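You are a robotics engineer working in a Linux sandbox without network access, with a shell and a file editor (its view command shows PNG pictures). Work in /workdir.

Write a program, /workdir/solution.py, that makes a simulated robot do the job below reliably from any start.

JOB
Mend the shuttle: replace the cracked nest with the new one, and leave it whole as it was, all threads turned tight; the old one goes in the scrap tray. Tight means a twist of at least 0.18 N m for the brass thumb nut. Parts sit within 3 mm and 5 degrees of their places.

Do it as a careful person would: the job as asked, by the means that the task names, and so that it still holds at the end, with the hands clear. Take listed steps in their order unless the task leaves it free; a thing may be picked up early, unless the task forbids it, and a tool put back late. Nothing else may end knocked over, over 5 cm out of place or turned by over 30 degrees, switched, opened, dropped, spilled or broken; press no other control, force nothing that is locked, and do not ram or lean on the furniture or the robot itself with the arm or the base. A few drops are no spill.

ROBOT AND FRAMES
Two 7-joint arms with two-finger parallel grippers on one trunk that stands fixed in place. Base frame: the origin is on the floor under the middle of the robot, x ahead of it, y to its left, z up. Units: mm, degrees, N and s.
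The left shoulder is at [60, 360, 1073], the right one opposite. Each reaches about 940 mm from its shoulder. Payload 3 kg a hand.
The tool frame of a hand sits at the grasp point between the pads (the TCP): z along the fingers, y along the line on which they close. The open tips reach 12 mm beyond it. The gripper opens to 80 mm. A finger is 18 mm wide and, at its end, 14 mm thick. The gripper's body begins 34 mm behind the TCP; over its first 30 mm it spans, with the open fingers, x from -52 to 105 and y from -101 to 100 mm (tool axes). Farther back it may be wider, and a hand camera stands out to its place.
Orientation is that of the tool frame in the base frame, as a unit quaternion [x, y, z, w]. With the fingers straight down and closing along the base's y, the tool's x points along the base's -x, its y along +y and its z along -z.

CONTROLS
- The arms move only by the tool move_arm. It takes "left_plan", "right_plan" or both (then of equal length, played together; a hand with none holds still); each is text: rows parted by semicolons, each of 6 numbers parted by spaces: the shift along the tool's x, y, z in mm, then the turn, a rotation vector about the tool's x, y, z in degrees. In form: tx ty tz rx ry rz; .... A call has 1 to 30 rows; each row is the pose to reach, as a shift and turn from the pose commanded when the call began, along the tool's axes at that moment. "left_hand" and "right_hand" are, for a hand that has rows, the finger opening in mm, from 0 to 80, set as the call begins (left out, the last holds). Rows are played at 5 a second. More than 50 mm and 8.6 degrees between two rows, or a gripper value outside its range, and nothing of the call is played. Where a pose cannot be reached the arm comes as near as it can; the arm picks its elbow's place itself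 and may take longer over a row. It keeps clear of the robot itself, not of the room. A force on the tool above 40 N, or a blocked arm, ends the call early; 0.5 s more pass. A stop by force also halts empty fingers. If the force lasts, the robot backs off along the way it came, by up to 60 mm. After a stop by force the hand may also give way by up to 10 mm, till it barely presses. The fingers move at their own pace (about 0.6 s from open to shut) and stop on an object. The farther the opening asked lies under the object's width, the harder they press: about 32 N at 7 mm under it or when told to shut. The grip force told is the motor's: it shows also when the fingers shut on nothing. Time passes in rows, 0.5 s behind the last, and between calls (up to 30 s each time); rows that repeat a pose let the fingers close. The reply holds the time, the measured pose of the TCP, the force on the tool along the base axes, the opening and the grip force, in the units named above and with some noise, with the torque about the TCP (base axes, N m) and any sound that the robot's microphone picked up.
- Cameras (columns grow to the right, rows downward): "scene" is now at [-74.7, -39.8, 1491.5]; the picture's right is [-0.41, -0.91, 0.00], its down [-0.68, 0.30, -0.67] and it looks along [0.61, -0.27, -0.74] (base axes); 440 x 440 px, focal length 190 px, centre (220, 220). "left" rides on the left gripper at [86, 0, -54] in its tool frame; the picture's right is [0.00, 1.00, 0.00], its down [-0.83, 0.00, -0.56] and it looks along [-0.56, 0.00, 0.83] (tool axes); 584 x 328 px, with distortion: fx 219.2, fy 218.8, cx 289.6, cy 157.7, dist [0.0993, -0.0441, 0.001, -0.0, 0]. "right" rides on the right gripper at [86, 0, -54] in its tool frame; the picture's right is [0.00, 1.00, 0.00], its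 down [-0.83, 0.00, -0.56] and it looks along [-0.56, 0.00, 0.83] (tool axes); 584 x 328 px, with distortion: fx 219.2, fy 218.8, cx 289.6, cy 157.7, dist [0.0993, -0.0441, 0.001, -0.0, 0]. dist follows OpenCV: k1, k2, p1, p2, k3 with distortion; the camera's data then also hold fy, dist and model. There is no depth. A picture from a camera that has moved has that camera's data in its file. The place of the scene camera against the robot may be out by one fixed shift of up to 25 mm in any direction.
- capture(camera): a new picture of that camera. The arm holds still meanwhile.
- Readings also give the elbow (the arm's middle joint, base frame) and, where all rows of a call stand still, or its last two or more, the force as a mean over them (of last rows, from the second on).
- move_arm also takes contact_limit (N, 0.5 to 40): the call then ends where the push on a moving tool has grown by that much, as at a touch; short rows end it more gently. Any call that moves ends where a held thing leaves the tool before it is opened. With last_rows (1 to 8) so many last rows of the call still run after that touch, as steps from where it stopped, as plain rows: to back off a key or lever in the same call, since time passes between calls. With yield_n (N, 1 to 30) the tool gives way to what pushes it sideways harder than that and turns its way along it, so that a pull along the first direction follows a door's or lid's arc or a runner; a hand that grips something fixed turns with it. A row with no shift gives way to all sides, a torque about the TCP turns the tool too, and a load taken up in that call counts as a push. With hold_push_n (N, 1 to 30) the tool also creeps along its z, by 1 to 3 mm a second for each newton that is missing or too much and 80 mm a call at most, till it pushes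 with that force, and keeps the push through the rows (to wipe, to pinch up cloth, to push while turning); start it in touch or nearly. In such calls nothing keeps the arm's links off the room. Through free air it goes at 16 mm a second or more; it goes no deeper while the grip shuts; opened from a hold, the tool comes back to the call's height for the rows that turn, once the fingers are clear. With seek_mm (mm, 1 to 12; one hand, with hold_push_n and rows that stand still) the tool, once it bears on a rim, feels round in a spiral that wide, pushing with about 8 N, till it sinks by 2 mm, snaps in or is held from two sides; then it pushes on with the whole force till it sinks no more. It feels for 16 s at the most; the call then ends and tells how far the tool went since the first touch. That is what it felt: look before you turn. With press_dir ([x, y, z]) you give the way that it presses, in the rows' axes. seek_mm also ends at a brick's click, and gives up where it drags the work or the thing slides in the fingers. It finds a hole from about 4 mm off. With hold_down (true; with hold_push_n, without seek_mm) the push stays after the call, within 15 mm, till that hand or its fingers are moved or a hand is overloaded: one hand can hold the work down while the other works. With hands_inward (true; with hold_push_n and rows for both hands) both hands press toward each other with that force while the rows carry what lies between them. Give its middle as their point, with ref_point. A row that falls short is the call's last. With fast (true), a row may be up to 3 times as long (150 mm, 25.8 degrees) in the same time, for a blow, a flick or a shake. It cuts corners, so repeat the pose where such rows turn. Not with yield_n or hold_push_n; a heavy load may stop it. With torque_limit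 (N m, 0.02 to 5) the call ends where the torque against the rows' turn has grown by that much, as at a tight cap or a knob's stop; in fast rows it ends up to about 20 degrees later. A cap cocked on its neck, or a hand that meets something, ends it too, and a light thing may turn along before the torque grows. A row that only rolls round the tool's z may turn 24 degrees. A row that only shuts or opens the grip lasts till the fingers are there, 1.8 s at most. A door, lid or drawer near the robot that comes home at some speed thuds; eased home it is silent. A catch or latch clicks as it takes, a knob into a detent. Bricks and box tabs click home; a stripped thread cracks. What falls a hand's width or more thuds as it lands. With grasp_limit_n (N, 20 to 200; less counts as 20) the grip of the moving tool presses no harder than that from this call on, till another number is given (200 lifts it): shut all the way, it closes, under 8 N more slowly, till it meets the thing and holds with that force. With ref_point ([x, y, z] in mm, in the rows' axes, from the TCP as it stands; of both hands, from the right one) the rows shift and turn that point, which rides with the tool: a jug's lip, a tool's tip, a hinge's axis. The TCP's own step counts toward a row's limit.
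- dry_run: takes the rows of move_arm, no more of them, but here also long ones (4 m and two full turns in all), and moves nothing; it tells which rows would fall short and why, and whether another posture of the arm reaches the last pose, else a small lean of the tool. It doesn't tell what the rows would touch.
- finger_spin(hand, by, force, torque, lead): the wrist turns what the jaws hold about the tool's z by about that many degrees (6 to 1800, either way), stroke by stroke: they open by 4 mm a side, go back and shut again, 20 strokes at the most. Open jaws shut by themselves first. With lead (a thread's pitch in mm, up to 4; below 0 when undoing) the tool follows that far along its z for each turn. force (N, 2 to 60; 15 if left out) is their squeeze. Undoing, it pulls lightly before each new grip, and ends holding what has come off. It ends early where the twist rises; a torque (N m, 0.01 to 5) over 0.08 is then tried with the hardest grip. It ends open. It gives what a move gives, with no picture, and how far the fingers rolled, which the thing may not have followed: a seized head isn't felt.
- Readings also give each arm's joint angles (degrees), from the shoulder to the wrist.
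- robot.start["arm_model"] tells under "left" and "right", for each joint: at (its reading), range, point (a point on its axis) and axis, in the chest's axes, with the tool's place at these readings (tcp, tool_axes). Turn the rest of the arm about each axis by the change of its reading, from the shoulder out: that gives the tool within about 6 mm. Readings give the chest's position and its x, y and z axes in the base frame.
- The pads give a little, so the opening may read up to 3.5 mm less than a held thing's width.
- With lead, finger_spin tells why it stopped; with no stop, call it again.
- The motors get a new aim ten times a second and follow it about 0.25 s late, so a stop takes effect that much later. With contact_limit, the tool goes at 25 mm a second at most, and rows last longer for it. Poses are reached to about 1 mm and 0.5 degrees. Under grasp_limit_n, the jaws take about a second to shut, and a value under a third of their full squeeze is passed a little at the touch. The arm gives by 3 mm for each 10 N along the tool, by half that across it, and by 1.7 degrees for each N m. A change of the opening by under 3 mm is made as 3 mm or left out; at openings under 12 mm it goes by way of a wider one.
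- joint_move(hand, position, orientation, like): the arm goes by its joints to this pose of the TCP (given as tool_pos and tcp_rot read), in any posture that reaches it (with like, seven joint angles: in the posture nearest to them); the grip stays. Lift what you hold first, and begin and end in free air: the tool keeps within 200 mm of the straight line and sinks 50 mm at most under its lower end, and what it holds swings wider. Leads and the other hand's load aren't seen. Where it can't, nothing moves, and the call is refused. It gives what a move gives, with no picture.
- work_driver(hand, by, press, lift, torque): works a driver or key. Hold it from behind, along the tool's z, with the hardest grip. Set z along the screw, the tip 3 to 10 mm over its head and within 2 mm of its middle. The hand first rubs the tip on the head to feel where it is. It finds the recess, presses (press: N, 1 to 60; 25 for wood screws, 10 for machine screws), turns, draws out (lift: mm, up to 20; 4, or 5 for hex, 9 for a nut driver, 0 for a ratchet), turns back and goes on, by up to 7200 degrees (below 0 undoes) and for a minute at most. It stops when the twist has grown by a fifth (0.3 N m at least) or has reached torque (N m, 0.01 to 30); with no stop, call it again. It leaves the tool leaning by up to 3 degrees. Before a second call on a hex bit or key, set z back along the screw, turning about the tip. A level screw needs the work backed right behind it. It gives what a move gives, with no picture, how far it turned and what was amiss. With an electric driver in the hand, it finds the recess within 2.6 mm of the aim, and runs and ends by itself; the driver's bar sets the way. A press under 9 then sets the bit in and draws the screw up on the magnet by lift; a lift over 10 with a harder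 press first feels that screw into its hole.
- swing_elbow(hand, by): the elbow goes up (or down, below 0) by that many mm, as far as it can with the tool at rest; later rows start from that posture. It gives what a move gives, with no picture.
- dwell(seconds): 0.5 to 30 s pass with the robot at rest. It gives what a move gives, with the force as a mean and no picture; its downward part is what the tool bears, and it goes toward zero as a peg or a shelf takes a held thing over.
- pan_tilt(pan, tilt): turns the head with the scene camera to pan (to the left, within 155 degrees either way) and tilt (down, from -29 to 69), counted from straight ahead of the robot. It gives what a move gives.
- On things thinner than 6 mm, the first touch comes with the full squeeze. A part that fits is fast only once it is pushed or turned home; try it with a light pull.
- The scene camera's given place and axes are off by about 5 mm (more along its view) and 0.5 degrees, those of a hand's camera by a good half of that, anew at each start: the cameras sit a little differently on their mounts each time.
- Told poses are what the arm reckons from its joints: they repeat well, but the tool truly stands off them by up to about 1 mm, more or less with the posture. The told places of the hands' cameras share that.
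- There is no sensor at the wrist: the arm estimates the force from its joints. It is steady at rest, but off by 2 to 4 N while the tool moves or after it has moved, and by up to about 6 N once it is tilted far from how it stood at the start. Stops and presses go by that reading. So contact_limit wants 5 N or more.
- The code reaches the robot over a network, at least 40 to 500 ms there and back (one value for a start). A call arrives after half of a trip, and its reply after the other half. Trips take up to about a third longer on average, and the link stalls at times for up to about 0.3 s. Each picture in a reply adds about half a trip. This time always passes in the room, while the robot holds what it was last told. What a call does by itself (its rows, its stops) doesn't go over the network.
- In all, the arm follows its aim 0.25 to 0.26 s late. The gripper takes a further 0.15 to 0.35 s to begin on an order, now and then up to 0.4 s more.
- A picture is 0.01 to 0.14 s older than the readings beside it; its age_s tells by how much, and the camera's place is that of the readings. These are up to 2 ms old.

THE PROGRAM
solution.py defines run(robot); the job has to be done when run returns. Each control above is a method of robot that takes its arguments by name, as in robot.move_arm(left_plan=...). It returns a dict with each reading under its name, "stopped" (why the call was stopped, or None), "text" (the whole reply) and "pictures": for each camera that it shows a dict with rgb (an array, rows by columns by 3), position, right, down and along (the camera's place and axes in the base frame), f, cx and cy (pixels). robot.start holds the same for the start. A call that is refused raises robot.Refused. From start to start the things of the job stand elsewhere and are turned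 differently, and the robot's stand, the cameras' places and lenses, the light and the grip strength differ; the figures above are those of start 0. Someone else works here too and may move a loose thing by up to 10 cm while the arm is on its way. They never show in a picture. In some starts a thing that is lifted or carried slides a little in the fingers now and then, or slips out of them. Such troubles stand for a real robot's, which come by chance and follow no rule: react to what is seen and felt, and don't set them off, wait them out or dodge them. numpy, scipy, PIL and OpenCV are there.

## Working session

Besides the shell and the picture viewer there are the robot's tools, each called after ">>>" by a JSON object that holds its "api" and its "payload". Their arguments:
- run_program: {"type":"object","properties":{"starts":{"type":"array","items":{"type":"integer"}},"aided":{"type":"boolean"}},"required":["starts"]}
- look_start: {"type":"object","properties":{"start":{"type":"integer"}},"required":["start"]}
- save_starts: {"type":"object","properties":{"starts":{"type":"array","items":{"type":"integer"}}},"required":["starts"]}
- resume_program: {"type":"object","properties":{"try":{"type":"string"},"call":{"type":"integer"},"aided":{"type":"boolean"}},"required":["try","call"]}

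Start 0 reads:
time: 0.0
left_tool_pos: [483.0, 44.1, 984.2]
left_tcp_rot: [0.0, 1.0, 0.0, 0.0]
left_contact_force: [0.0, 0.0, 0.0]
left_torque: [0.0, 0.0, 0.0]
left_width: 80.1
left_grasp_force: 0.2
left_joint angles: [28.9, 2.9, 7.9, 128.8, -0.5, 48.4, 37.1]
left_elbow: [139.9, 302.9, 1385.1]
right_tool_pos: [453.4, -441.3, 1067.5]
right_tcp_rot: [0.0, 1.0, 0.0, 0.0]
right_contact_force: [0.0, 0.0, 0.0]
right_torque: [0.0, 0.0, 0.0]
right_width: 80.1
right_grasp_force: 0.1
right_joint angles: [-12.4, -25.3, 0.7, 145.1, 0.3, 60.2, -12.0]
right_elbow: [0.9, -345.9, 1394.2]
chest position: [0.1, 0.2, 1073.0]
chest axes: [[1.0, 0.0, 0.0], [0.0, 1.0, 0.0], [0.0, 0.0, 1.0]]
head pan, tilt: [-24.0, 48.1]
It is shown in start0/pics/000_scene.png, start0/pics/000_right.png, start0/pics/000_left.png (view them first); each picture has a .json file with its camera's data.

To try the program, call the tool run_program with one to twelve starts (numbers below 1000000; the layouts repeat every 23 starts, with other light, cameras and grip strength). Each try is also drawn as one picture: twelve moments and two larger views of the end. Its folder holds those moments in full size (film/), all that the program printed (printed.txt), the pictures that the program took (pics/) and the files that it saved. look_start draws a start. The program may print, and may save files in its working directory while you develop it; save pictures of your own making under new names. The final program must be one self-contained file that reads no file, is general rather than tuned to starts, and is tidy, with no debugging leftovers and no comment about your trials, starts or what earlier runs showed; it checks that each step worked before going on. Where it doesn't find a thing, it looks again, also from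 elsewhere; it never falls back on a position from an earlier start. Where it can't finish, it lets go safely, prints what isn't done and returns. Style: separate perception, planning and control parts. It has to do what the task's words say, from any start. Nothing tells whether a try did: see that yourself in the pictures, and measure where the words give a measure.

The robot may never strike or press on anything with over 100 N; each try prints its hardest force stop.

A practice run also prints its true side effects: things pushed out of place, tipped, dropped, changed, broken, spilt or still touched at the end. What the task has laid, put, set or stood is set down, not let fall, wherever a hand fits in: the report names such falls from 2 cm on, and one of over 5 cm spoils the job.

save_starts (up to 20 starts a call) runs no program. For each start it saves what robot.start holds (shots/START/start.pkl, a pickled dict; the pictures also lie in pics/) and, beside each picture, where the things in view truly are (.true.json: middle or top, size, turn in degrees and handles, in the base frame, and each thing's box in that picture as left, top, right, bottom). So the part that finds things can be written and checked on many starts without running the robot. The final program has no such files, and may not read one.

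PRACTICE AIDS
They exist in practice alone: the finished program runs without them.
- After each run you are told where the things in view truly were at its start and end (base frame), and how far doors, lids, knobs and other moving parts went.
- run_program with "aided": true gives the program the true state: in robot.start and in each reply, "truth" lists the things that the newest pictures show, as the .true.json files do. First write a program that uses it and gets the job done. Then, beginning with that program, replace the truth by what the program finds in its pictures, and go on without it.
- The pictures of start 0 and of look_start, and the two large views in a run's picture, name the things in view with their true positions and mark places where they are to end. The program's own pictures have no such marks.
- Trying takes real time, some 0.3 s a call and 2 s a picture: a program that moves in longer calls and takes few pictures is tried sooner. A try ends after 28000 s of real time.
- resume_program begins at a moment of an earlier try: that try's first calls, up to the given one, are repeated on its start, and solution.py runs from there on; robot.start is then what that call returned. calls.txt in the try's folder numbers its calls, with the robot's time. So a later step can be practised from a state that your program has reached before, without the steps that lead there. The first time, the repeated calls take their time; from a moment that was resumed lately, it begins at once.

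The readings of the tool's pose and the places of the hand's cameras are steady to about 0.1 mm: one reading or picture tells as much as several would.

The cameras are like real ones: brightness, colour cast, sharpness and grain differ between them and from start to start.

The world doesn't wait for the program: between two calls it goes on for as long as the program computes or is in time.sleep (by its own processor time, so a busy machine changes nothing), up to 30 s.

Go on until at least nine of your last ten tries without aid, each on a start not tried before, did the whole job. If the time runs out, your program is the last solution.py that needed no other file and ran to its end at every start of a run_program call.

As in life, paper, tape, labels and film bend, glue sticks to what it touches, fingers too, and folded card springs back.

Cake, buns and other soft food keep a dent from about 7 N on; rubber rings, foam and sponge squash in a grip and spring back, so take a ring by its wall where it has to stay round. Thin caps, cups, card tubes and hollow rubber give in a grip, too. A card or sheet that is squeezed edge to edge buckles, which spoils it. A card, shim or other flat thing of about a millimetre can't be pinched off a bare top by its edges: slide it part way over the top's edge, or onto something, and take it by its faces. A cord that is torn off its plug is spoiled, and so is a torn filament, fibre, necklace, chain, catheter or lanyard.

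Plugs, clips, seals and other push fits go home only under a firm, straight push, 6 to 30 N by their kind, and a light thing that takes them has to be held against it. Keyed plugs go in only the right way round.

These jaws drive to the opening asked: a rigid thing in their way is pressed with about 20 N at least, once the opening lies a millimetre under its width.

```bash
cd /workdir; ls -laR . | head -50; cat start0/pics/*.json; nproc; free -g; python3 -V; pip list 2>/dev/null
```

```text
.:
total 16
drwxr-xr-x  4 agent agent 4096 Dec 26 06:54 .
drwxr-xr-x 22 root  root  4096 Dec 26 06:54 ..
drwxr-xr-x  2 agent agent 4096 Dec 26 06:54 pics
drwxr-xr-x  3 agent agent 4096 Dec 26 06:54 start0

./pics:
total 8
drwxr-xr-x 2 agent agent 4096 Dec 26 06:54 .
drwxr-xr-x 4 agent agent 4096 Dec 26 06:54 ..

./start0:
total 12
drwxr-xr-x 3 agent agent 4096 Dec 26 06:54 .
drwxr-xr-x 4 agent agent 4096 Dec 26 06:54 ..
drwxr-xr-x 2 agent agent 4096 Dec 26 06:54 pics

./start0/pics:
total 740
drwxr-xr-x 2 agent agent   4096 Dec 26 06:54 .
drwxr-xr-x 3 agent agent   4096 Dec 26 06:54 ..
-rw-r--r-- 1 agent agent    266 Jan  1  1970 000_left.json
-rw-r--r-- 1 agent agent 221817 Jan  1  1970 000_left.png
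-rw-r--r-- 1 agent agent    269 Jan  1  1970 000_right.json
-rw-r--r-- 1 agent agent 244891 Jan  1  1970 000_right.png
-rw-r--r-- 1 agent agent    195 Jan  1  1970 000_scene.json
-rw-r--r-- 1 agent agent 262277 Jan  1  1970 000_scene.png
{"position": [397.0, 44.4, 1038.4], "right": [0.0001, 1.0, -0.0002], "down": [0.8275, -0.0, 0.5615], "along": [0.5615, -0.0003, -0.8275], "f": 219.2, "cx": 289.6, "cy": 157.7, "fy": 218.8, "dist": [0.0993, -0.0441, 0.001, -0.0, 0], "model": "radial", "age_s": 0.044}{"position": [366.5, -441.1, 1122.1], "right": [-0.0012, 1.0, -0.0001], "down": [0.8273, 0.001, 0.5617], "along": [0.5617, 0.0007, -0.8273], "f": 219.2, "cx": 289.6, "cy": 157.7, "fy": 218.8, "dist": [0.0993, -0.0441, 0.001, -0.0, 0], "model": "radial", "age_s": 0.021}{"position": [-74.7, -39.8, 1491.5], "right": [-0.4068, -0.9135, 0.0], "down": [-0.6798, 0.3027, -0.668], "along": [0.6103, -0.2718, -0.7441], "f": 190.4, "cx": 220.0, "cy": 220.0, "age_s": 0.03}2
               total        used        free      shared  buff/cache   available
Mem:               3           0           3           0           0           3
Swap:              0           0           0
Python 3.13.15
```

View /workdir/start0/pics/000_scene.png

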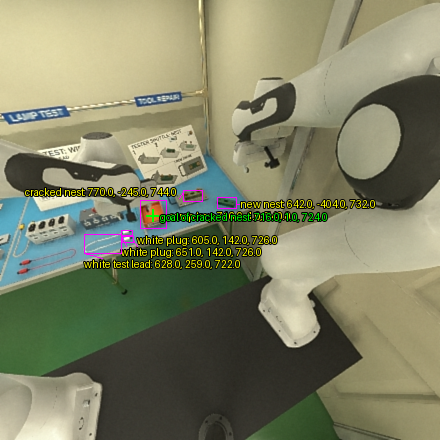

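View /workdir/start0/pics/000_right.png

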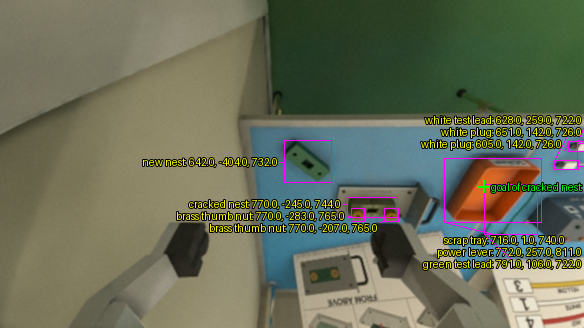

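View /workdir/start0/pics/000_left.png

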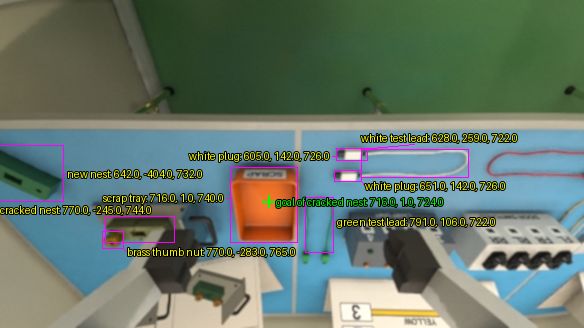

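>>> {"api": "save_starts", "payload": {"starts": [0,1,2,3,4,5,6,7,8,9,10,11,12,13,14,15,16,17,18,19]}}

```text
shots/0: start.pkl, pics/000_scene.true.json, pics/000_right.true.json, pics/000_left.true.json
shots/1: start.pkl, pics/000_scene.true.json, pics/000_right.true.json, pics/000_left.true.json
shots/2: start.pkl, pics/000_scene.true.json, pics/000_right.true.json, pics/000_left.true.json
shots/3: start.pkl, pics/000_scene.true.json, pics/000_right.true.json, pics/000_left.true.json
shots/4: start.pkl, pics/000_scene.true.json, pics/000_right.true.json, pics/000_left.true.json
shots/5: start.pkl, pics/000_scene.true.json, pics/000_right.true.json, pics/000_left.true.json
shots/6: start.pkl, pics/000_scene.true.json, pics/000_right.true.json, pics/000_left.true.json
shots/7: start.pkl, pics/000_scene.true.json, pics/000_right.true.json, pics/000_left.true.json
shots/8: start.pkl, pics/000_scene.true.json, pics/000_right.true.json, pics/000_left.true.json
shots/9: start.pkl, pics/000_scene.true.json, pics/000_right.true.json, pics/000_left.true.json
shots/10: start.pkl, pics/000_scene.true.json, pics/000_right.true.json, pics/000_left.true.json
shots/11: start.pkl, pics/000_scene.true.json, pics/000_right.true.json, pics/000_left.true.json
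shots/12: start.pkl, pics/000_scene.true.json, pics/000_right.true.json, pics/000_left.true.json
shots/13: start.pkl, pics/000_scene.true.json, pics/000_right.true.json, pics/000_left.true.json
shots/14: start.pkl, pics/000_scene.true.json, pics/000_right.true.json, pics/000_left.true.json
shots/15: start.pkl, pics/000_scene.true.json, pics/000_right.true.json, pics/000_left.true.json
shots/16: start.pkl, pics/000_scene.true.json, pics/000_right.true.json, pics/000_left.true.json
shots/17: start.pkl, pics/000_scene.true.json, pics/000_right.true.json, pics/000_left.true.json
shots/18: start.pkl, pics/000_scene.true.json, pics/000_right.true.json, pics/000_left.true.json
shots/19: start.pkl, pics/000_scene.true.json, pics/000_right.true.json, pics/000_left.true.json
```

>>> {"api": "look_start", "payload": {"start": 1}}

```text
time: 0.0
left_tool_pos: [481.1, 65.2, 1009.2]
left_tcp_rot: [0.0, 1.0, 0.0, 0.0]
left_contact_force: [0.0, 0.0, 0.0]
left_torque: [0.0, 0.0, 0.0]
left_width: 80.1
left_grasp_force: 0.0
left_joint angles: [31.1, -1.5, 3.9, 130.0, 0.1, 51.4, 34.9]
left_elbow: [121.2, 317.0, 1390.7]
right_tool_pos: [511.4, -356.6, 992.9]
right_tcp_rot: [0.0, 1.0, 0.0, 0.0]
right_contact_force: [0.0, 0.0, 0.0]
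right_torque: [0.0, 0.0, 0.0]
right_width: 80.1
right_grasp_force: 0.1
right_joint angles: [-1.0, -10.3, 1.4, 142.8, 0.4, 47.5, 0.2]
right_elbow: [85.0, -358.0, 1399.0]
chest position: [0.0, 0.1, 1073.1]
chest axes: [[1.0, 0.0, 0.0], [0.0, 1.0, 0.0], [0.0, 0.0, 1.0]]
head pan, tilt: [-11.6, 48.4]
pictures: runs/002_start1/pics/000_scene.png, runs/002_start1/pics/000_right.png, runs/002_start1/pics/000_left.png
```

```bash
cd /workdir; ls -R shots/0 runs; cat shots/0/pics/000_scene.true.json; echo; cat shots/0/pics/000_right.true.json; python3 -c "
import pickle
d=pickle.load(open('shots/0/start.pkl','rb'))
for k,v in d.items():
    if k=='pictures':
        for c,p in v.items(): print(c,{a:(b if a!='rgb' else b.shape) for a,b in p.items()})
    else: print(k,':',v)
"; python3 -c "
import numpy,scipy,cv2,PIL; print(numpy.__version__,scipy.__version__,cv2.__version__,PIL.__version__)
import matplotlib"; which gcc g++
```

```text
runs:
002_start1

runs/002_start1:
pics

runs/002_start1/pics:
000_left.json
000_left.png
000_right.json
000_right.png
000_scene.json
000_scene.png

shots/0:
pics
start.pkl

shots/0/pics:
000_left.json
000_left.png
000_left.true.json
000_right.json
000_right.png
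000_right.true.json
000_scene.json
000_scene.png
000_scene.true.json
{"time_s": 0.0, "things": [{"name": "new nest", "centre": [642.0, -404.0, 732.0], "size": [104.0, 40.0, 24.0], "yaw": 47.0, "tilt": 0, "foot_top_z": [720.0, 744.0], "box": [217, 197, 236, 208]}, {"name": "brass thumb nut", "centre": [770.0, -207.0, 765.0], "size": [28.0, 28.0, 18.0], "yaw": -90.0, "tilt": 0, "foot_top_z": [756.0, 774.0]}, {"name": "brass thumb nut", "centre": [770.0, -283.0, 765.0], "size": [28.0, 28.0, 18.0], "yaw": -90.0, "tilt": 0, "foot_top_z": [756.0, 774.0]}, {"name": "cracked nest", "centre": [770.0, -245.0, 744.0], "size": [104.0, 40.0, 24.0], "yaw": -90.0, "tilt": 0, "foot_top_z": [732.0, 756.0], "box": [183, 190, 202, 201]}, {"name": "scrap tray", "top": [716.0, 1.0, 724.0], "size": [104.0, 154.0], "yaw": -91.0}, {"name": "white plug", "centre": [605.0, 142.0, 726.0], "size": [16.0, 13.0, 38.0], "yaw": 180.0, "tilt": 90, "foot_top_z": [720.0, 733.0], "box": [122, 236, 133, 242]}, {"name": "white plug", "centre": [651.0, 142.0, 726.0], "size": [16.0, 13.0, 38.0], "yaw": -180.0, "tilt": 90, "foot_top_z": [720.0, 733.0], "box": [121, 230, 132, 235]}, {"name": "scrap tray", "centre": [716.0, 1.0, 740.0], "size": [110.0, 160.0, 40.0], "yaw": -91.0, "tilt": 0, "foot_top_z": [720.0, 760.0], "box": [140, 200, 166, 228]}, {"name": "white test lead", "centre": [628.0, 259.0, 722.0], "corners": [[642.0, 332.0, 722.0], [609.0, 332.0, 722.0], [605.0, 168.0, 726.0], [651.0, 168.0, 726.0]], "top_z": 726.0, "box": [84, 234, 121, 253]}, {"name": "power lever", "centre": [772.0, 257.0, 811.0], "handles": [[772.0, 258.0, 814.0]], "moves": "turns", "axis": [1.0, 0.0, 0.0], "pivot": [772.0, 250.0, 794.0], "now": -22.0, "shut_open": [-22.0, 22.0]}, {"name": "green test lead", "centre": [791.0, 106.0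, 722.0], "corners": [[882.0, 129.0, 726.0], [718.0, 120.0, 722.0], [718.0, 87.0, 722.0], [882.0, 83.0, 726.0]], "top_z": 726.0}]}
{"time_s": 0.0, "things": [{"name": "new nest", "centre": [642.0, -404.0, 732.0], "size": [104.0, 40.0, 24.0], "yaw": 47.0, "tilt": 0, "foot_top_z": [720.0, 744.0], "box": [284, 140, 331, 182]}, {"name": "brass thumb nut", "centre": [770.0, -207.0, 765.0], "size": [28.0, 28.0, 18.0], "yaw": -90.0, "tilt": 0, "foot_top_z": [756.0, 774.0], "box": [384, 208, 398, 221]}, {"name": "brass thumb nut", "centre": [770.0, -283.0, 765.0], "size": [28.0, 28.0, 18.0], "yaw": -90.0, "tilt": 0, "foot_top_z": [756.0, 774.0], "box": [351, 208, 364, 221]}, {"name": "cracked nest", "centre": [770.0, -245.0, 744.0], "size": [104.0, 40.0, 24.0], "yaw": -90.0, "tilt": 0, "foot_top_z": [732.0, 756.0], "box": [347, 197, 397, 217]}, {"name": "scrap tray", "top": [716.0, 1.0, 724.0], "size": [104.0, 154.0], "yaw": -91.0}, {"name": "white plug", "centre": [605.0, 142.0, 726.0], "size": [16.0, 13.0, 38.0], "yaw": 180.0, "tilt": 90, "foot_top_z": [720.0, 733.0], "box": [568, 141, 592, 151]}, {"name": "white plug", "centre": [651.0, 142.0, 726.0], "size": [16.0, 13.0, 38.0], "yaw": -180.0, "tilt": 90, "foot_top_z": [720.0, 733.0], "box": [554, 160, 578, 169]}, {"name": "scrap tray", "centre": [716.0, 1.0, 740.0], "size": [110.0, 160.0, 40.0], "yaw": -91.0, "tilt": 0, "foot_top_z": [720.0, 760.0], "box": [444, 158, 541, 222]}, {"name": "white test lead", "centre": [628.0, 259.0, 722.0], "corners": [[642.0, 332.0, 722.0], [609.0, 332.0, 722.0], [605.0, 168.0, 726.0], [651.0, 168.0, 726.0]], "top_z": 726.0, "box": [577, 143, 627, 166]}, {"name": "power lever", "centre": [772.0, 257.0, 811.0], "handles": [[772.0, 258.0, 814.0]], "moves": "turns", "axis": [1.0, 0.0, 0.0], "pivot":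 [772.0, 250.0, 794.0], "now": -22.0, "shut_open": [-22.0, 22.0], "box": [598, 224, 613, 239]}, {"name": "green test lead", "centre": [791.0, 106.0, 722.0], "corners": [[882.0, 129.0, 726.0], [718.0, 120.0, 722.0], [718.0, 87.0, 722.0], [882.0, 83.0, 726.0]], "top_z": 726.0, "box": [484, 184, 537, 234]}]}stopped : None
text : time: 0.0
left_tool_pos: [483.0, 44.1, 984.2]
left_tcp_rot: [0.0, 1.0, 0.0, 0.0]
left_contact_force: [0.0, 0.0, 0.0]
left_torque: [0.0, 0.0, 0.0]
left_width: 80.1
left_grasp_force: 0.2
left_joint angles: [28.9, 2.9, 7.9, 128.8, -0.5, 48.4, 37.1]
left_elbow: [139.9, 302.9, 1385.1]
right_tool_pos: [453.4, -441.3, 1067.5]
right_tcp_rot: [0.0, 1.0, 0.0, 0.0]
right_contact_force: [0.0, 0.0, 0.0]
right_torque: [0.0, 0.0, 0.0]
right_width: 80.1
right_grasp_force: 0.1
right_joint angles: [-12.4, -25.3, 0.7, 145.1, 0.3, 60.2, -12.0]
right_elbow: [0.9, -345.9, 1394.2]
chest position: [0.1, 0.2, 1073.0]
chest axes: [[1.0, 0.0, 0.0], [0.0, 1.0, 0.0], [0.0, 0.0, 1.0]]
head pan, tilt: [-24.0, 48.1]
time : 0.0
left_tool_pos : [483.0, 44.1, 984.2]
left_tcp_rot : [0.0, 1.0, 0.0, 0.0]
left_contact_force : [0.0, 0.0, 0.0]
left_torque : [0.0, 0.0, 0.0]
left_width : 80.1
left_grasp_force : 0.2
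left_joint angles : [28.9, 2.9, 7.9, 128.8, -0.5, 48.4, 37.1]
left_elbow : [139.9, 302.9, 1385.1]
right_tool_pos : [453.4, -441.3, 1067.5]
right_tcp_rot : [0.0, 1.0, 0.0, 0.0]
right_contact_force : [0.0, 0.0, 0.0]
right_torque : [0.0, 0.0, 0.0]
right_width : 80.1
right_grasp_force : 0.1
right_joint angles : [-12.4, -25.3, 0.7, 145.1, 0.3, 60.2, -12.0]
right_elbow : [0.9, -345.9, 1394.2]
chest position : [0.1, 0.2, 1073.0]
chest axes : [[1.0, 0.0, 0.0], [0.0, 1.0, 0.0], [0.0, 0.0, 1.0]]
head pan, tilt : [-24.0, 48.1]
scene {'position': array([ -74.7,  -39.8, 1491.5]), 'right': array([-0.4068, -0.9135,  0.    ]), 'down': array([-0.6798,  0.3027, -0.668 ]), 'along': array([ 0.6103, -0.2718, -0.7441]), 'f': 190.4, 'cx': 220.0, 'cy': 220.0, 'age_s': 0.03, 'rgb': (440, 440, 3)}
right {'position': array([ 366.5, -441.1, 1122.1]), 'right': array([-1.2e-03,  1.0e+00, -1.0e-04]), 'down': array([0.8273, 0.001 , 0.5617]), 'along': array([ 5.617e-01,  7.000e-04, -8.273e-01]), 'f': 219.2, 'cx': 289.6, 'cy': 157.7, 'fy': 218.8, 'dist': array([ 0.0993, -0.0441,  0.001 , -0.    ,  0.    ]), 'model': 'radial', 'age_s': 0.021, 'rgb': (328, 584, 3)}
left {'position': array([ 397. ,   44.4, 1038.4]), 'right': array([ 1.e-04,  1.e+00, -2.e-04]), 'down': array([ 0.8275, -0.    ,  0.5615]), 'along': array([ 5.615e-01, -3.000e-04, -8.275e-01]), 'f': 219.2, 'cx': 289.6, 'cy': 157.7, 'fy': 218.8, 'dist': array([ 0.0993, -0.0441,  0.001 , -0.    ,  0.    ]), 'model': 'radial', 'age_s': 0.044, 'rgb': (328, 584, 3)}
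arm_model : {'left': {'at': [28.93, 2.87, 7.86, 128.77, -0.51, 48.4, 37.09], 'range': [[-164.0, 164.0], [-99.0, 99.0], [-164.0, 164.0], [6.0, 174.0], [-164.0, 164.0], [-33.0, 179.0], [-209.0, 119.0]], 'point': [[60.0, 360.0, 0.0], [60.0, 360.0, 0.0], [73.8, 352.3, 315.6], [139.8, 303.0, 311.5], [412.9, 97.2, 118.2], [412.9, 97.2, 118.2], [483.0, 44.1, 11.2]], 'axis': [[0.0, 0.0, -1.0], [0.4838, 0.8752, 0.0], [-0.0438, 0.0242, -0.9987], [0.5988, 0.8009, -0.0068], [-0.5961, 0.4513, 0.664], [0.6035, 0.7974, -0.0002], [0.0003, 0.0, 1.0]], 'slides': [False, False, False, False, False, False, False], 'tcp': [483.0, 44.1, -88.8], 'tool_axes': [[-1.0, 0.0005, 0.0003], [0.0005, 1.0, 0.0], [-0.0003, 0.0, -1.0]]}, 'right': {'at': [-12.42, -25.31, 0.7, 145.12, 0.33, 60.17, -11.99], 'range': [[-164.0, 164.0], [-99.0, 99.0], [-164.0, 164.0], [6.0, 174.0], [-164.0, 164.0], [-33.0, 179.0], [-209.0, 119.0]], 'point': [[60.0, -360.0, 0.0], [60.0, -360.0, 0.0], [-71.9, -330.9, 285.7], [1.1, -346.0, 320.9], [367.3, -423.0, 201.6], [367.3, -423.0, 201.6], [453.4, -441.3, 94.6]], 'axis': [[0.0, 0.0, 1.0], [0.2151, 0.9766, 0.0], [-0.4175, 0.0919, 0.904], [0.2042, 0.9789, -0.0053], [0.8489, -0.1797, -0.4971], [0.207, 0.9783, -0.0002], [0.0002, -0.0003, -1.0]], 'slides': [False, False, False, False, False, False, False], 'tcp': [453.5, -441.3, -5.4], 'tool_axes': [[-1.0, -0.0007, -0.0002], [-0.0007, 1.0, -0.0003], [0.0002, -0.0003, -1.0]]}}
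2.3.5 1.16.1 4.12.0 12.3.0Traceback (most recent call last):
  File "<string>", line 3, in <module>
    import matplotlib
ModuleNotFoundError: No module named 'matplotlib'
which: no gcc in (/usr/local/sbin:/usr/local/bin:/usr/sbin:/usr/bin:/sbin:/bin)
which: no g++ in (/usr/local/sbin:/usr/local/bin:/usr/sbin:/usr/bin:/sbin:/bin)
```

View /workdir/runs/002_start1/pics/000_right.png

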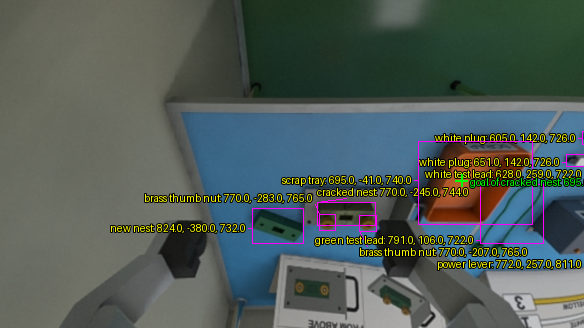

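```bash
cd /workdir; cat > tab.py <<'E'
import json,pickle,glob
for s in range(20):
    d=pickle.load(open(f'shots/{s}/start.pkl','rb'))
    th={}
    for c in ['scene','right','left']:
        for t in json.load(open(f'shots/{s}/pics/000_{c}.true.json'))['things']:
            if 'centre' in t: th[(t['name'],tuple(t['centre']))]=t
    print(s,'R',d['right_tool_pos'],'L',d['left_tool_pos'],d['head pan, tilt'],d['chest position'])
    for (n,c),t in sorted(th.items()):
        if 'nest' in n or 'nut' in n or 'tray' in n: print('    ',n,c,t.get('size'),t.get('yaw'))
    print('    others',sorted(set(n for n,c in th if not('nest' in n or 'nut' in n or 'tray' in n))))
E
python3 tab.py
```

```text
0 R [453.4, -441.3, 1067.5] L [483.0, 44.1, 984.2] [-24.0, 48.1] [0.1, 0.2, 1073.0]
     brass thumb nut (770.0, -283.0, 765.0) [28.0, 28.0, 18.0] -90.0
     brass thumb nut (770.0, -207.0, 765.0) [28.0, 28.0, 18.0] -90.0
     cracked nest (770.0, -245.0, 744.0) [104.0, 40.0, 24.0] -90.0
     new nest (642.0, -404.0, 732.0) [104.0, 40.0, 24.0] 47.0
     scrap tray (716.0, 1.0, 740.0) [110.0, 160.0, 40.0] -91.0
    others ['green test lead', 'power lever', 'white plug', 'white test lead']
1 R [511.4, -356.6, 992.9] L [481.1, 65.2, 1009.2] [-11.6, 48.4] [0.0, 0.1, 1073.1]
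     brass thumb nut (770.0, -283.0, 765.0) [28.0, 28.0, 18.0] -90.0
     brass thumb nut (770.0, -207.0, 765.0) [28.0, 28.0, 18.0] -90.0
     cracked nest (770.0, -245.0, 744.0) [104.0, 40.0, 24.0] -90.0
     new nest (824.0, -380.0, 732.0) [104.0, 40.0, 24.0] 61.0
     scrap tray (695.0, -41.0, 740.0) [110.0, 160.0, 40.0] -89.0
    others ['green test lead', 'power lever', 'white plug', 'white test lead']
2 R [421.3, -304.8, 1070.5] L [408.0, 45.7, 1068.6] [-12.0, 42.9] [0.1, 0.2, 1073.1]
     brass thumb nut (770.0, -283.0, 765.0) [28.0, 28.0, 18.0] -90.0
     brass thumb nut (770.0, -207.0, 765.0) [28.0, 28.0, 18.0] -90.0
     cracked nest (770.0, -245.0, 744.0) [104.0, 40.0, 24.0] -90.0
     new nest (692.0, -368.0, 732.0) [104.0, 40.0, 24.0] -85.0
    others ['white plug']
3 R [504.5, -374.0, 1058.1] L [554.7, -16.7, 981.0] [-8.5, 43.8] [-0.1, -0.0, 1073.1]
     brass thumb nut (770.0, -333.0, 765.0) [28.0, 28.0, 18.0] -90.0
     brass thumb nut (770.0, -257.0, 765.0) [28.0, 28.0, 18.0] -90.0
     cracked nest (770.0, -295.0, 744.0) [104.0, 40.0, 24.0] -90.0
     new nest (650.0, -316.0, 732.0) [104.0, 40.0, 24.0] 109.0
     scrap tray (715.0, -65.0, 740.0) [110.0, 160.0, 40.0] -85.0
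    others ['green plug', 'green test lead', 'power lever', 'white plug', 'white test lead']
4 R [432.1, -328.1, 1069.9] L [407.7, 48.2, 1050.4] [-4.9, 43.1] [-0.1, 0.0, 1073.0]
     brass thumb nut (770.0, -333.0, 765.0) [28.0, 28.0, 18.0] -90.0
     brass thumb nut (770.0, -257.0, 765.0) [28.0, 28.0, 18.0] -90.0
     cracked nest (770.0, -295.0, 744.0) [104.0, 40.0, 24.0] -90.0
     new nest (864.0, -220.0, 732.0) [104.0, 40.0, 24.0] -114.0
     scrap tray (672.0, -58.0, 740.0) [110.0, 160.0, 40.0] -81.0
    others ['white plug', 'white test lead']
5 R [412.0, -379.7, 987.4] L [478.8, 77.1, 990.0] [-17.7, 41.7] [0.0, 0.1, 1072.9]
     brass thumb nut (770.0, -283.0, 765.0) [28.0, 28.0, 18.0] -90.0
     brass thumb nut (770.0, -207.0, 765.0) [28.0, 28.0, 18.0] -90.0
     cracked nest (770.0, -245.0, 744.0) [104.0, 40.0, 24.0] -90.0
     new nest (743.0, -422.0, 732.0) [104.0, 40.0, 24.0] 33.0
     scrap tray (682.0, -30.0, 740.0) [110.0, 160.0, 40.0] -103.0
    others ['green test lead', 'power lever', 'white plug', 'white test lead']
6 R [503.5, -463.3, 1086.1] L [407.5, 51.4, 1051.0] [-14.2, 47.8] [-0.0, -0.1, 1073.1]
     brass thumb nut (770.0, -333.0, 765.0) [28.0, 28.0, 18.0] -90.0
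     brass thumb nut (770.0, -257.0, 765.0) [28.0, 28.0, 18.0] -90.0
     cracked nest (770.0, -295.0, 744.0) [104.0, 40.0, 24.0] -90.0
     new nest (661.0, -352.0, 732.0) [104.0, 40.0, 24.0] 17.0
    others ['white plug', 'white test lead']
7 R [458.8, -303.4, 1028.6] L [485.4, 11.9, 1069.4] [-8.2, 43.0] [0.0, 0.1, 1073.1]
     brass thumb nut (770.0, -283.0, 765.0) [28.0, 28.0, 18.0] -90.0
     brass thumb nut (770.0, -207.0, 765.0) [28.0, 28.0, 18.0] -90.0
     cracked nest (770.0, -245.0, 744.0) [104.0, 40.0, 24.0] -90.0
     new nest (760.0, -374.0, 732.0) [104.0, 40.0, 24.0] -178.0
     scrap tray (735.0, -14.0, 740.0) [110.0, 160.0, 40.0] -103.0
    others ['white plug', 'white test lead']
8 R [500.9, -431.2, 1023.7] L [409.3, 32.2, 1075.9] [-7.1, 50.1] [-0.1, 0.0, 1073.2]
     brass thumb nut (770.0, -283.0, 765.0) [28.0, 28.0, 18.0] -90.0
     brass thumb nut (770.0, -207.0, 765.0) [28.0, 28.0, 18.0] -90.0
     cracked nest (770.0, -245.0, 744.0) [104.0, 40.0, 24.0] -90.0
     new nest (661.0, -398.0, 732.0) [104.0, 40.0, 24.0] -57.0
    others ['white plug']
9 R [427.7, -429.6, 985.1] L [482.4, 47.1, 1030.4] [-13.2, 43.5] [-0.1, -0.0, 1073.0]
     brass thumb nut (770.0, -283.0, 765.0) [28.0, 28.0, 18.0] -90.0
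     brass thumb nut (770.0, -207.0, 765.0) [28.0, 28.0, 18.0] -90.0
     cracked nest (770.0, -245.0, 744.0) [104.0, 40.0, 24.0] -90.0
     new nest (694.0, -470.0, 732.0) [104.0, 40.0, 24.0] 29.0
     scrap tray (703.0, -32.0, 740.0) [110.0, 160.0, 40.0] -70.0
    others ['green test lead', 'power lever', 'white plug', 'white test lead']
10 R [384.0, -349.3, 1048.0] L [640.6, 29.2, 1077.1] [-17.9, 44.0] [-0.1, 0.0, 1072.8]
     brass thumb nut (770.0, -283.0, 765.0) [28.0, 28.0, 18.0] -90.0
     brass thumb nut (770.0, -207.0, 765.0) [28.0, 28.0, 18.0] -90.0
     cracked nest (770.0, -245.0, 744.0) [104.0, 40.0, 24.0] -90.0
     new nest (657.0, -432.0, 732.0) [104.0, 40.0, 24.0] -16.0
     scrap tray (813.0, -40.0, 740.0) [110.0, 160.0, 40.0] -112.0
    others ['green plug', 'green test lead', 'power lever', 'white plug', 'white test lead']
11 R [567.4, -408.8, 1010.2] L [481.6, 62.9, 1010.9] [-8.9, 31.9] [0.0, 0.0, 1073.1]
     brass thumb nut (770.0, -283.0, 765.0) [28.0, 28.0, 18.0] -90.0
     brass thumb nut (770.0, -207.0, 765.0) [28.0, 28.0, 18.0] -90.0
     cracked nest (770.0, -245.0, 744.0) [104.0, 40.0, 24.0] -90.0
     new nest (696.0, -390.0, 732.0) [104.0, 40.0, 24.0] 49.0
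     scrap tray (796.0, -29.0, 740.0) [110.0, 160.0, 40.0] -115.0
    others ['green test lead', 'white plug', 'white test lead']
12 R [391.1, -338.4, 1040.8] L [594.2, 36.7, 1028.9] [-17.0, 53.8] [-0.1, 0.0, 1072.9]
     brass thumb nut (770.0, -283.0, 765.0) [28.0, 28.0, 18.0] -90.0
     brass thumb nut (770.0, -207.0, 765.0) [28.0, 28.0, 18.0] -90.0
     cracked nest (770.0, -245.0, 744.0) [104.0, 40.0, 24.0] -90.0
     new nest (684.0, -404.0, 732.0) [104.0, 40.0, 24.0] 154.0
     scrap tray (845.0, -47.0, 740.0) [110.0, 160.0, 40.0] -101.0
    others ['green plug', 'green test lead', 'power lever', 'white plug', 'white test lead']
13 R [494.8, -443.7, 996.2] L [638.3, 33.0, 986.9] [-14.3, 44.9] [-0.0, 0.0, 1073.1]
     brass thumb nut (770.0, -283.0, 765.0) [28.0, 28.0, 18.0] -90.0
     brass thumb nut (770.0, -207.0, 765.0) [28.0, 28.0, 18.0] -90.0
     cracked nest (770.0, -245.0, 744.0) [104.0, 40.0, 24.0] -90.0
     new nest (691.0, -343.0, 732.0) [104.0, 40.0, 24.0] 171.0
     scrap tray (655.0, -38.0, 740.0) [110.0, 160.0, 40.0] -86.0
    others ['green plug', 'green test lead', 'power lever', 'white plug', 'white test lead']
14 R [515.9, -347.2, 983.0] L [483.1, 45.4, 1035.3] [-9.9, 43.8] [0.1, -0.1, 1073.1]
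     brass thumb nut (770.0, -283.0, 765.0) [28.0, 28.0, 18.0] -90.0
     brass thumb nut (770.0, -207.0, 765.0) [28.0, 28.0, 18.0] -90.0
     cracked nest (770.0, -245.0, 744.0) [104.0, 40.0, 24.0] -90.0
     new nest (644.0, -236.0, 732.0) [104.0, 40.0, 24.0] 57.0
     scrap tray (783.0, -3.0, 740.0) [110.0, 160.0, 40.0] -84.0
    others ['green test lead', 'power lever', 'white plug', 'white test lead']
15 R [458.2, -305.5, 999.5] L [479.4, 74.1, 1001.3] [-6.9, 43.3] [-0.0, -0.1, 1073.0]
     brass thumb nut (770.0, -283.0, 765.0) [28.0, 28.0, 18.0] -90.0
     brass thumb nut (770.0, -207.0, 765.0) [28.0, 28.0, 18.0] -90.0
     cracked nest (770.0, -245.0, 744.0) [104.0, 40.0, 24.0] -90.0
     new nest (878.0, -218.0, 732.0) [104.0, 40.0, 24.0] 40.0
     scrap tray (732.0, -29.0, 740.0) [110.0, 160.0, 40.0] -52.0
    others ['green test lead', 'power lever', 'white plug', 'white test lead']
16 R [407.1, -362.7, 1059.7] L [574.5, 6.7, 989.1] [-14.5, 44.7] [-0.0, -0.0, 1072.9]
     brass thumb nut (770.0, -283.0, 765.0) [28.0, 28.0, 18.0] -90.0
     brass thumb nut (770.0, -207.0, 765.0) [28.0, 28.0, 18.0] -90.0
     cracked nest (770.0, -245.0, 744.0) [104.0, 40.0, 24.0] -90.0
     new nest (709.0, -411.0, 732.0) [104.0, 40.0, 24.0] 169.0
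     scrap tray (700.0, -30.0, 740.0) [110.0, 160.0, 40.0] -71.0
    others ['green plug', 'green test lead', 'power lever', 'white plug', 'white test lead']
17 R [417.9, -372.8, 1031.3] L [662.2, 119.1, 1011.1] [-5.1, 46.4] [-0.1, 0.1, 1073.0]
     brass thumb nut (770.0, -283.0, 765.0) [28.0, 28.0, 18.0] -90.0
     brass thumb nut (770.0, -207.0, 765.0) [28.0, 28.0, 18.0] -90.0
     cracked nest (770.0, -245.0, 744.0) [104.0, 40.0, 24.0] -90.0
     new nest (900.0, -343.0, 732.0) [104.0, 40.0, 24.0] -128.0
     scrap tray (678.0, -37.0, 740.0) [110.0, 160.0, 40.0] -69.0
    others ['green plug', 'green test lead', 'power lever', 'white plug', 'white test lead']
18 R [460.9, -400.6, 1022.0] L [628.9, 15.8, 1041.6] [-20.3, 51.1] [0.0, -0.0, 1072.9]
     brass thumb nut (770.0, -333.0, 765.0) [28.0, 28.0, 18.0] -90.0
     brass thumb nut (770.0, -257.0, 765.0) [28.0, 28.0, 18.0] -90.0
     cracked nest (770.0, -295.0, 744.0) [104.0, 40.0, 24.0] -90.0
     new nest (658.0, -394.0, 732.0) [104.0, 40.0, 24.0] 20.0
     scrap tray (712.0, -42.0, 740.0) [110.0, 160.0, 40.0] -94.0
    others ['green plug', 'green test lead', 'power lever', 'white plug', 'white test lead']
19 R [519.1, -434.7, 1054.9] L [681.5, 156.1, 1067.2] [-19.6, 49.7] [0.1, -0.1, 1072.9]
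     brass thumb nut (770.0, -283.0, 765.0) [28.0, 28.0, 18.0] -90.0
     brass thumb nut (770.0, -207.0, 765.0) [28.0, 28.0, 18.0] -90.0
     cracked nest (770.0, -245.0, 744.0) [104.0, 40.0, 24.0] -90.0
     new nest (653.0, -299.0, 732.0) [104.0, 40.0, 24.0] -91.0
     scrap tray (713.0, -6.0, 740.0) [110.0, 160.0, 40.0] -100.0
    others ['green plug', 'green test lead', 'power lever', 'white plug', 'white test lead']
```

```bash
cd /workdir; mkdir -p tmp; python3 -c "
import cv2,numpy as np
ims=[cv2.imread(f'shots/{s}/pics/000_right.png') for s in range(20)]
for k in range(2):
    rows=[np.hstack(ims[k*10+i*3:k*10+i*3+3]) for i in range(3)]
    cv2.imwrite(f'tmp/m{k}.png',np.vstack(rows))
im=cv2.imread('shots/0/pics/000_scene.png')
cv2.imwrite('tmp/s0.png',cv2.resize(im[100:290,40:290],None,fx=5,fy=5,interpolation=cv2.INTER_CUBIC))
"
```

```text
(no output)
```

View /workdir/tmp/m0.png

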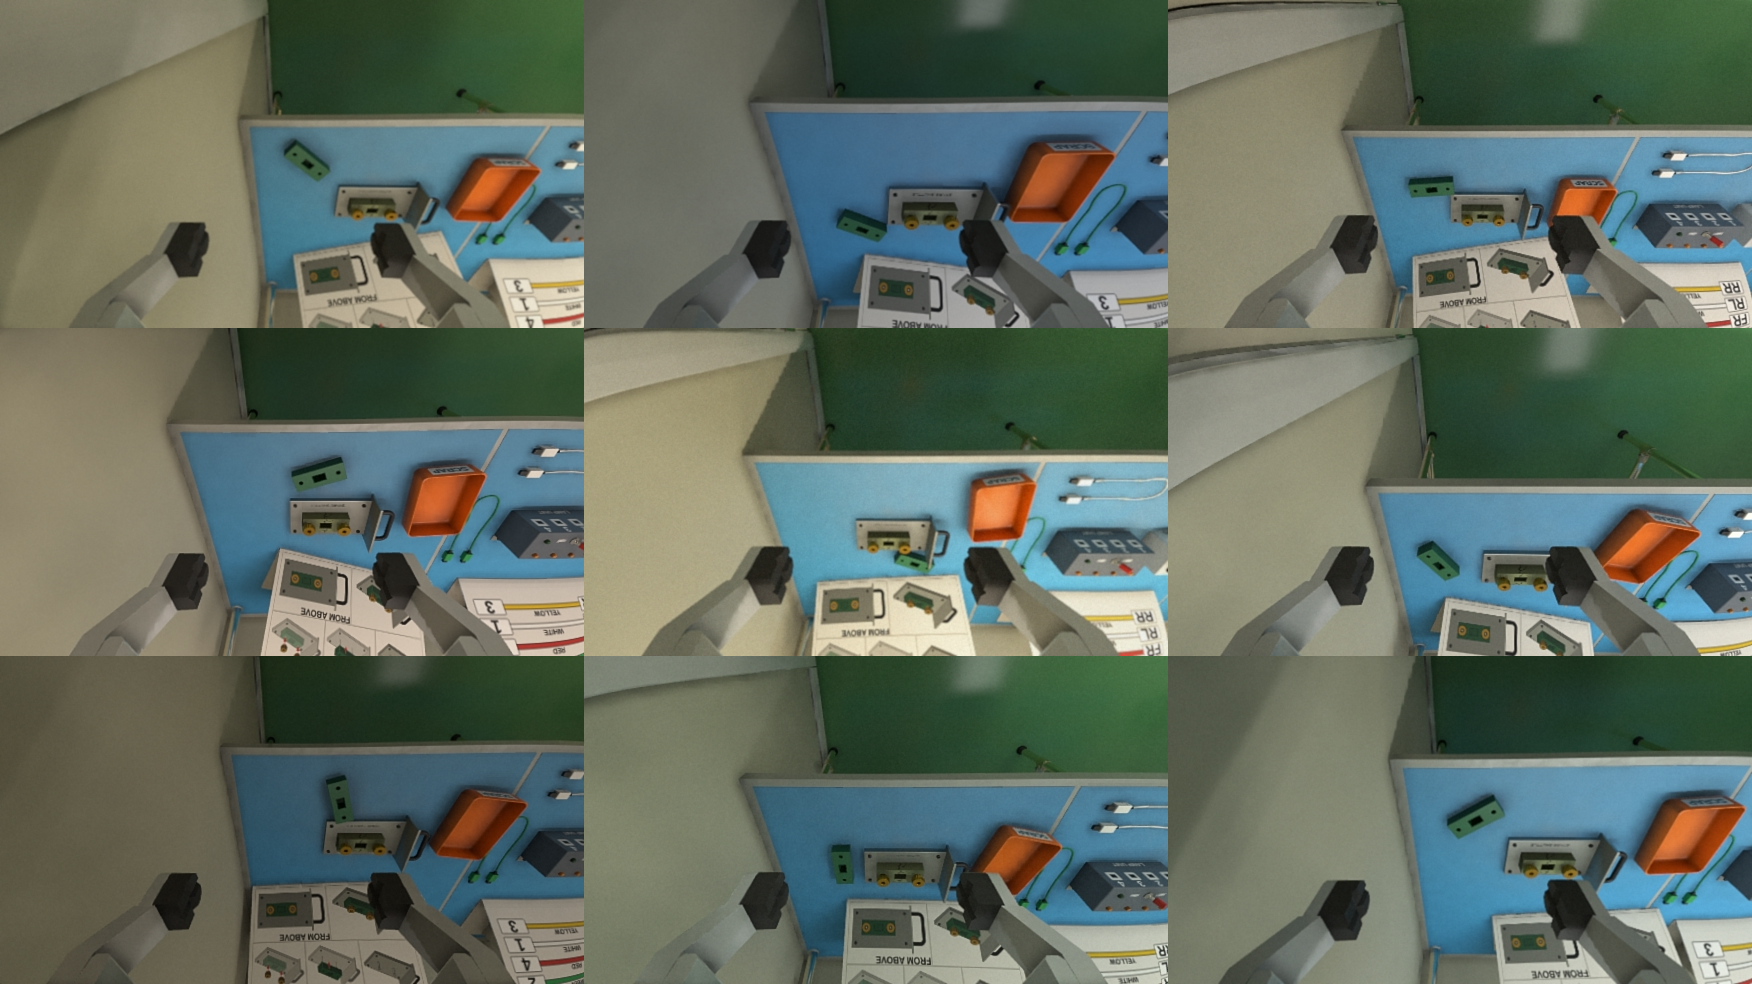

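View /workdir/tmp/s0.png

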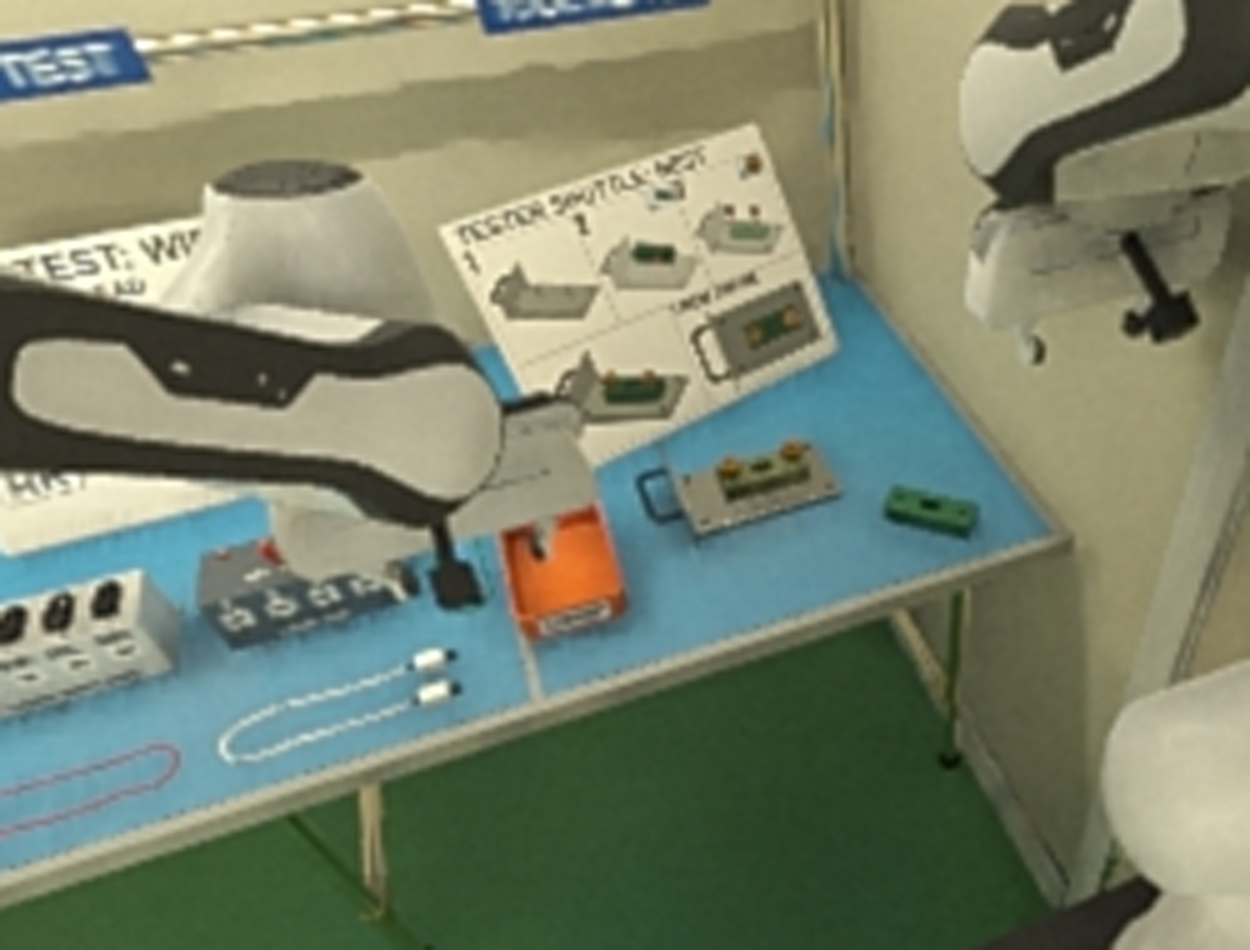

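```bash
cd /workdir; mkdir -p dev; cat > dev/lib0.py <<'E'
import numpy as np, json, pickle
from scipy.spatial.transform import Rotation as Rot

def down_rot(yaw, pitch=0.0):
    """fingers down, camera toward the robot at yaw 0; pitch tips the fingers about the tool y"""
    return Rot.from_euler('z', yaw, degrees=True) * Rot.from_quat([0,1,0,0]) * Rot.from_euler('y', pitch, degrees=True)

class Arm:
    def __init__(s, robot, side):
        s.r, s.side, s.last = robot, side, robot.start
    @property
    def pos(s): return np.array(s.last[s.side+'_tool_pos'], float)
    @property
    def rot(s): return Rot.from_quat(s.last[s.side+'_tcp_rot'])
    def show(s, tag=''):
        l=s.last; k=s.side
        print(tag, 't', l['time'], 'p', l[k+'_tool_pos'], 'ypr', np.round((s.rot*Rot.from_quat([0,1,0,0]).inv()).as_euler('zyx',degrees=True),1), 'F', l[k+'_contact_force'], 'T', l[k+'_torque'], 'w', l[k+'_width'], 'g', l[k+'_grasp_force'], 'j', l[k+'_joint angles'], 'stop', l['stopped'])
    def go(s, p, R=None, width=None, step=40., turn=8., extra=0, **kw):
        R = s.rot if R is None else R
        p0, R0 = s.pos, s.rot
        d = R0.inv().apply(np.array(p, float)-p0); rv = (R0.inv()*R).as_rotvec(degrees=True)
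        n = int(max(1, np.ceil(np.linalg.norm(d)/step), np.ceil(np.linalg.norm(rv)/turn)))
        if n>30-extra:
            s.go((p0+np.array(p))/2, R0*Rot.from_rotvec(rv/2,degrees=True), width, step, turn, **kw)
            return s.go(p,R,width,step,turn,extra,**kw)
        rows=[np.r_[d,rv]*min(1,(i+1)/n) for i in range(n+extra)]
        a={s.side+'_plan':'; '.join(' '.join('%.3f'%v for v in r) for r in rows)}
        if width is not None: a[s.side+'_hand']=width
        s.last=s.r.move_arm(**a, **kw)
        return s.last
    def cap(s):
        s.last2=s.r.capture(camera=s.side)
        return s.last2['pictures'][s.side]
    def look(s, target, dist, yaw, pitch):
        R=down_rot(yaw,pitch)
        along=R.apply([-0.5615,0,0.8275])
        cam=np.array(target)-dist*along
        s.go(cam-R.apply([86,0,-54]),R)
        s.show('look')
        return s.cap()
E
cat dev/lib0.py > solution.py; cat >> solution.py <<'E'

def run(robot):
    a=Arm(robot,'right')
    print(dir(robot))
    a.go([600,-245,950],down_rot(0)); print(a.last['text']); print(a.last.keys(), a.last['pictures'].keys())
    a.cap(); print(a.last2['text'])
    a.look([1000,-250,870],260,0,-25)
    a.look([1000,-180,900],200,0,-25)
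    a.look([1000,-330,900],200,0,-25)
    a.look([970,-250,790],220,0,-15)
    a.look([770,-245,750],220,0,0)
    a.look([770,-245,750],160,0,0)
    a.look([770,-245,750],200,0,30)
    a.look([770,-245,750],200,60,0)
    a.look([770,-245,750],200,-60,0)
    a.look([642,-404,740],170,0,0)
    a.look([642,-404,740],170,-43,0)
    a.look([642,-404,740],170,-43,30)
    a.go([700,-245,950],down_rot(0))
    a.look([716,0,740],280,0,10)
E
```

```text
(no output)
```

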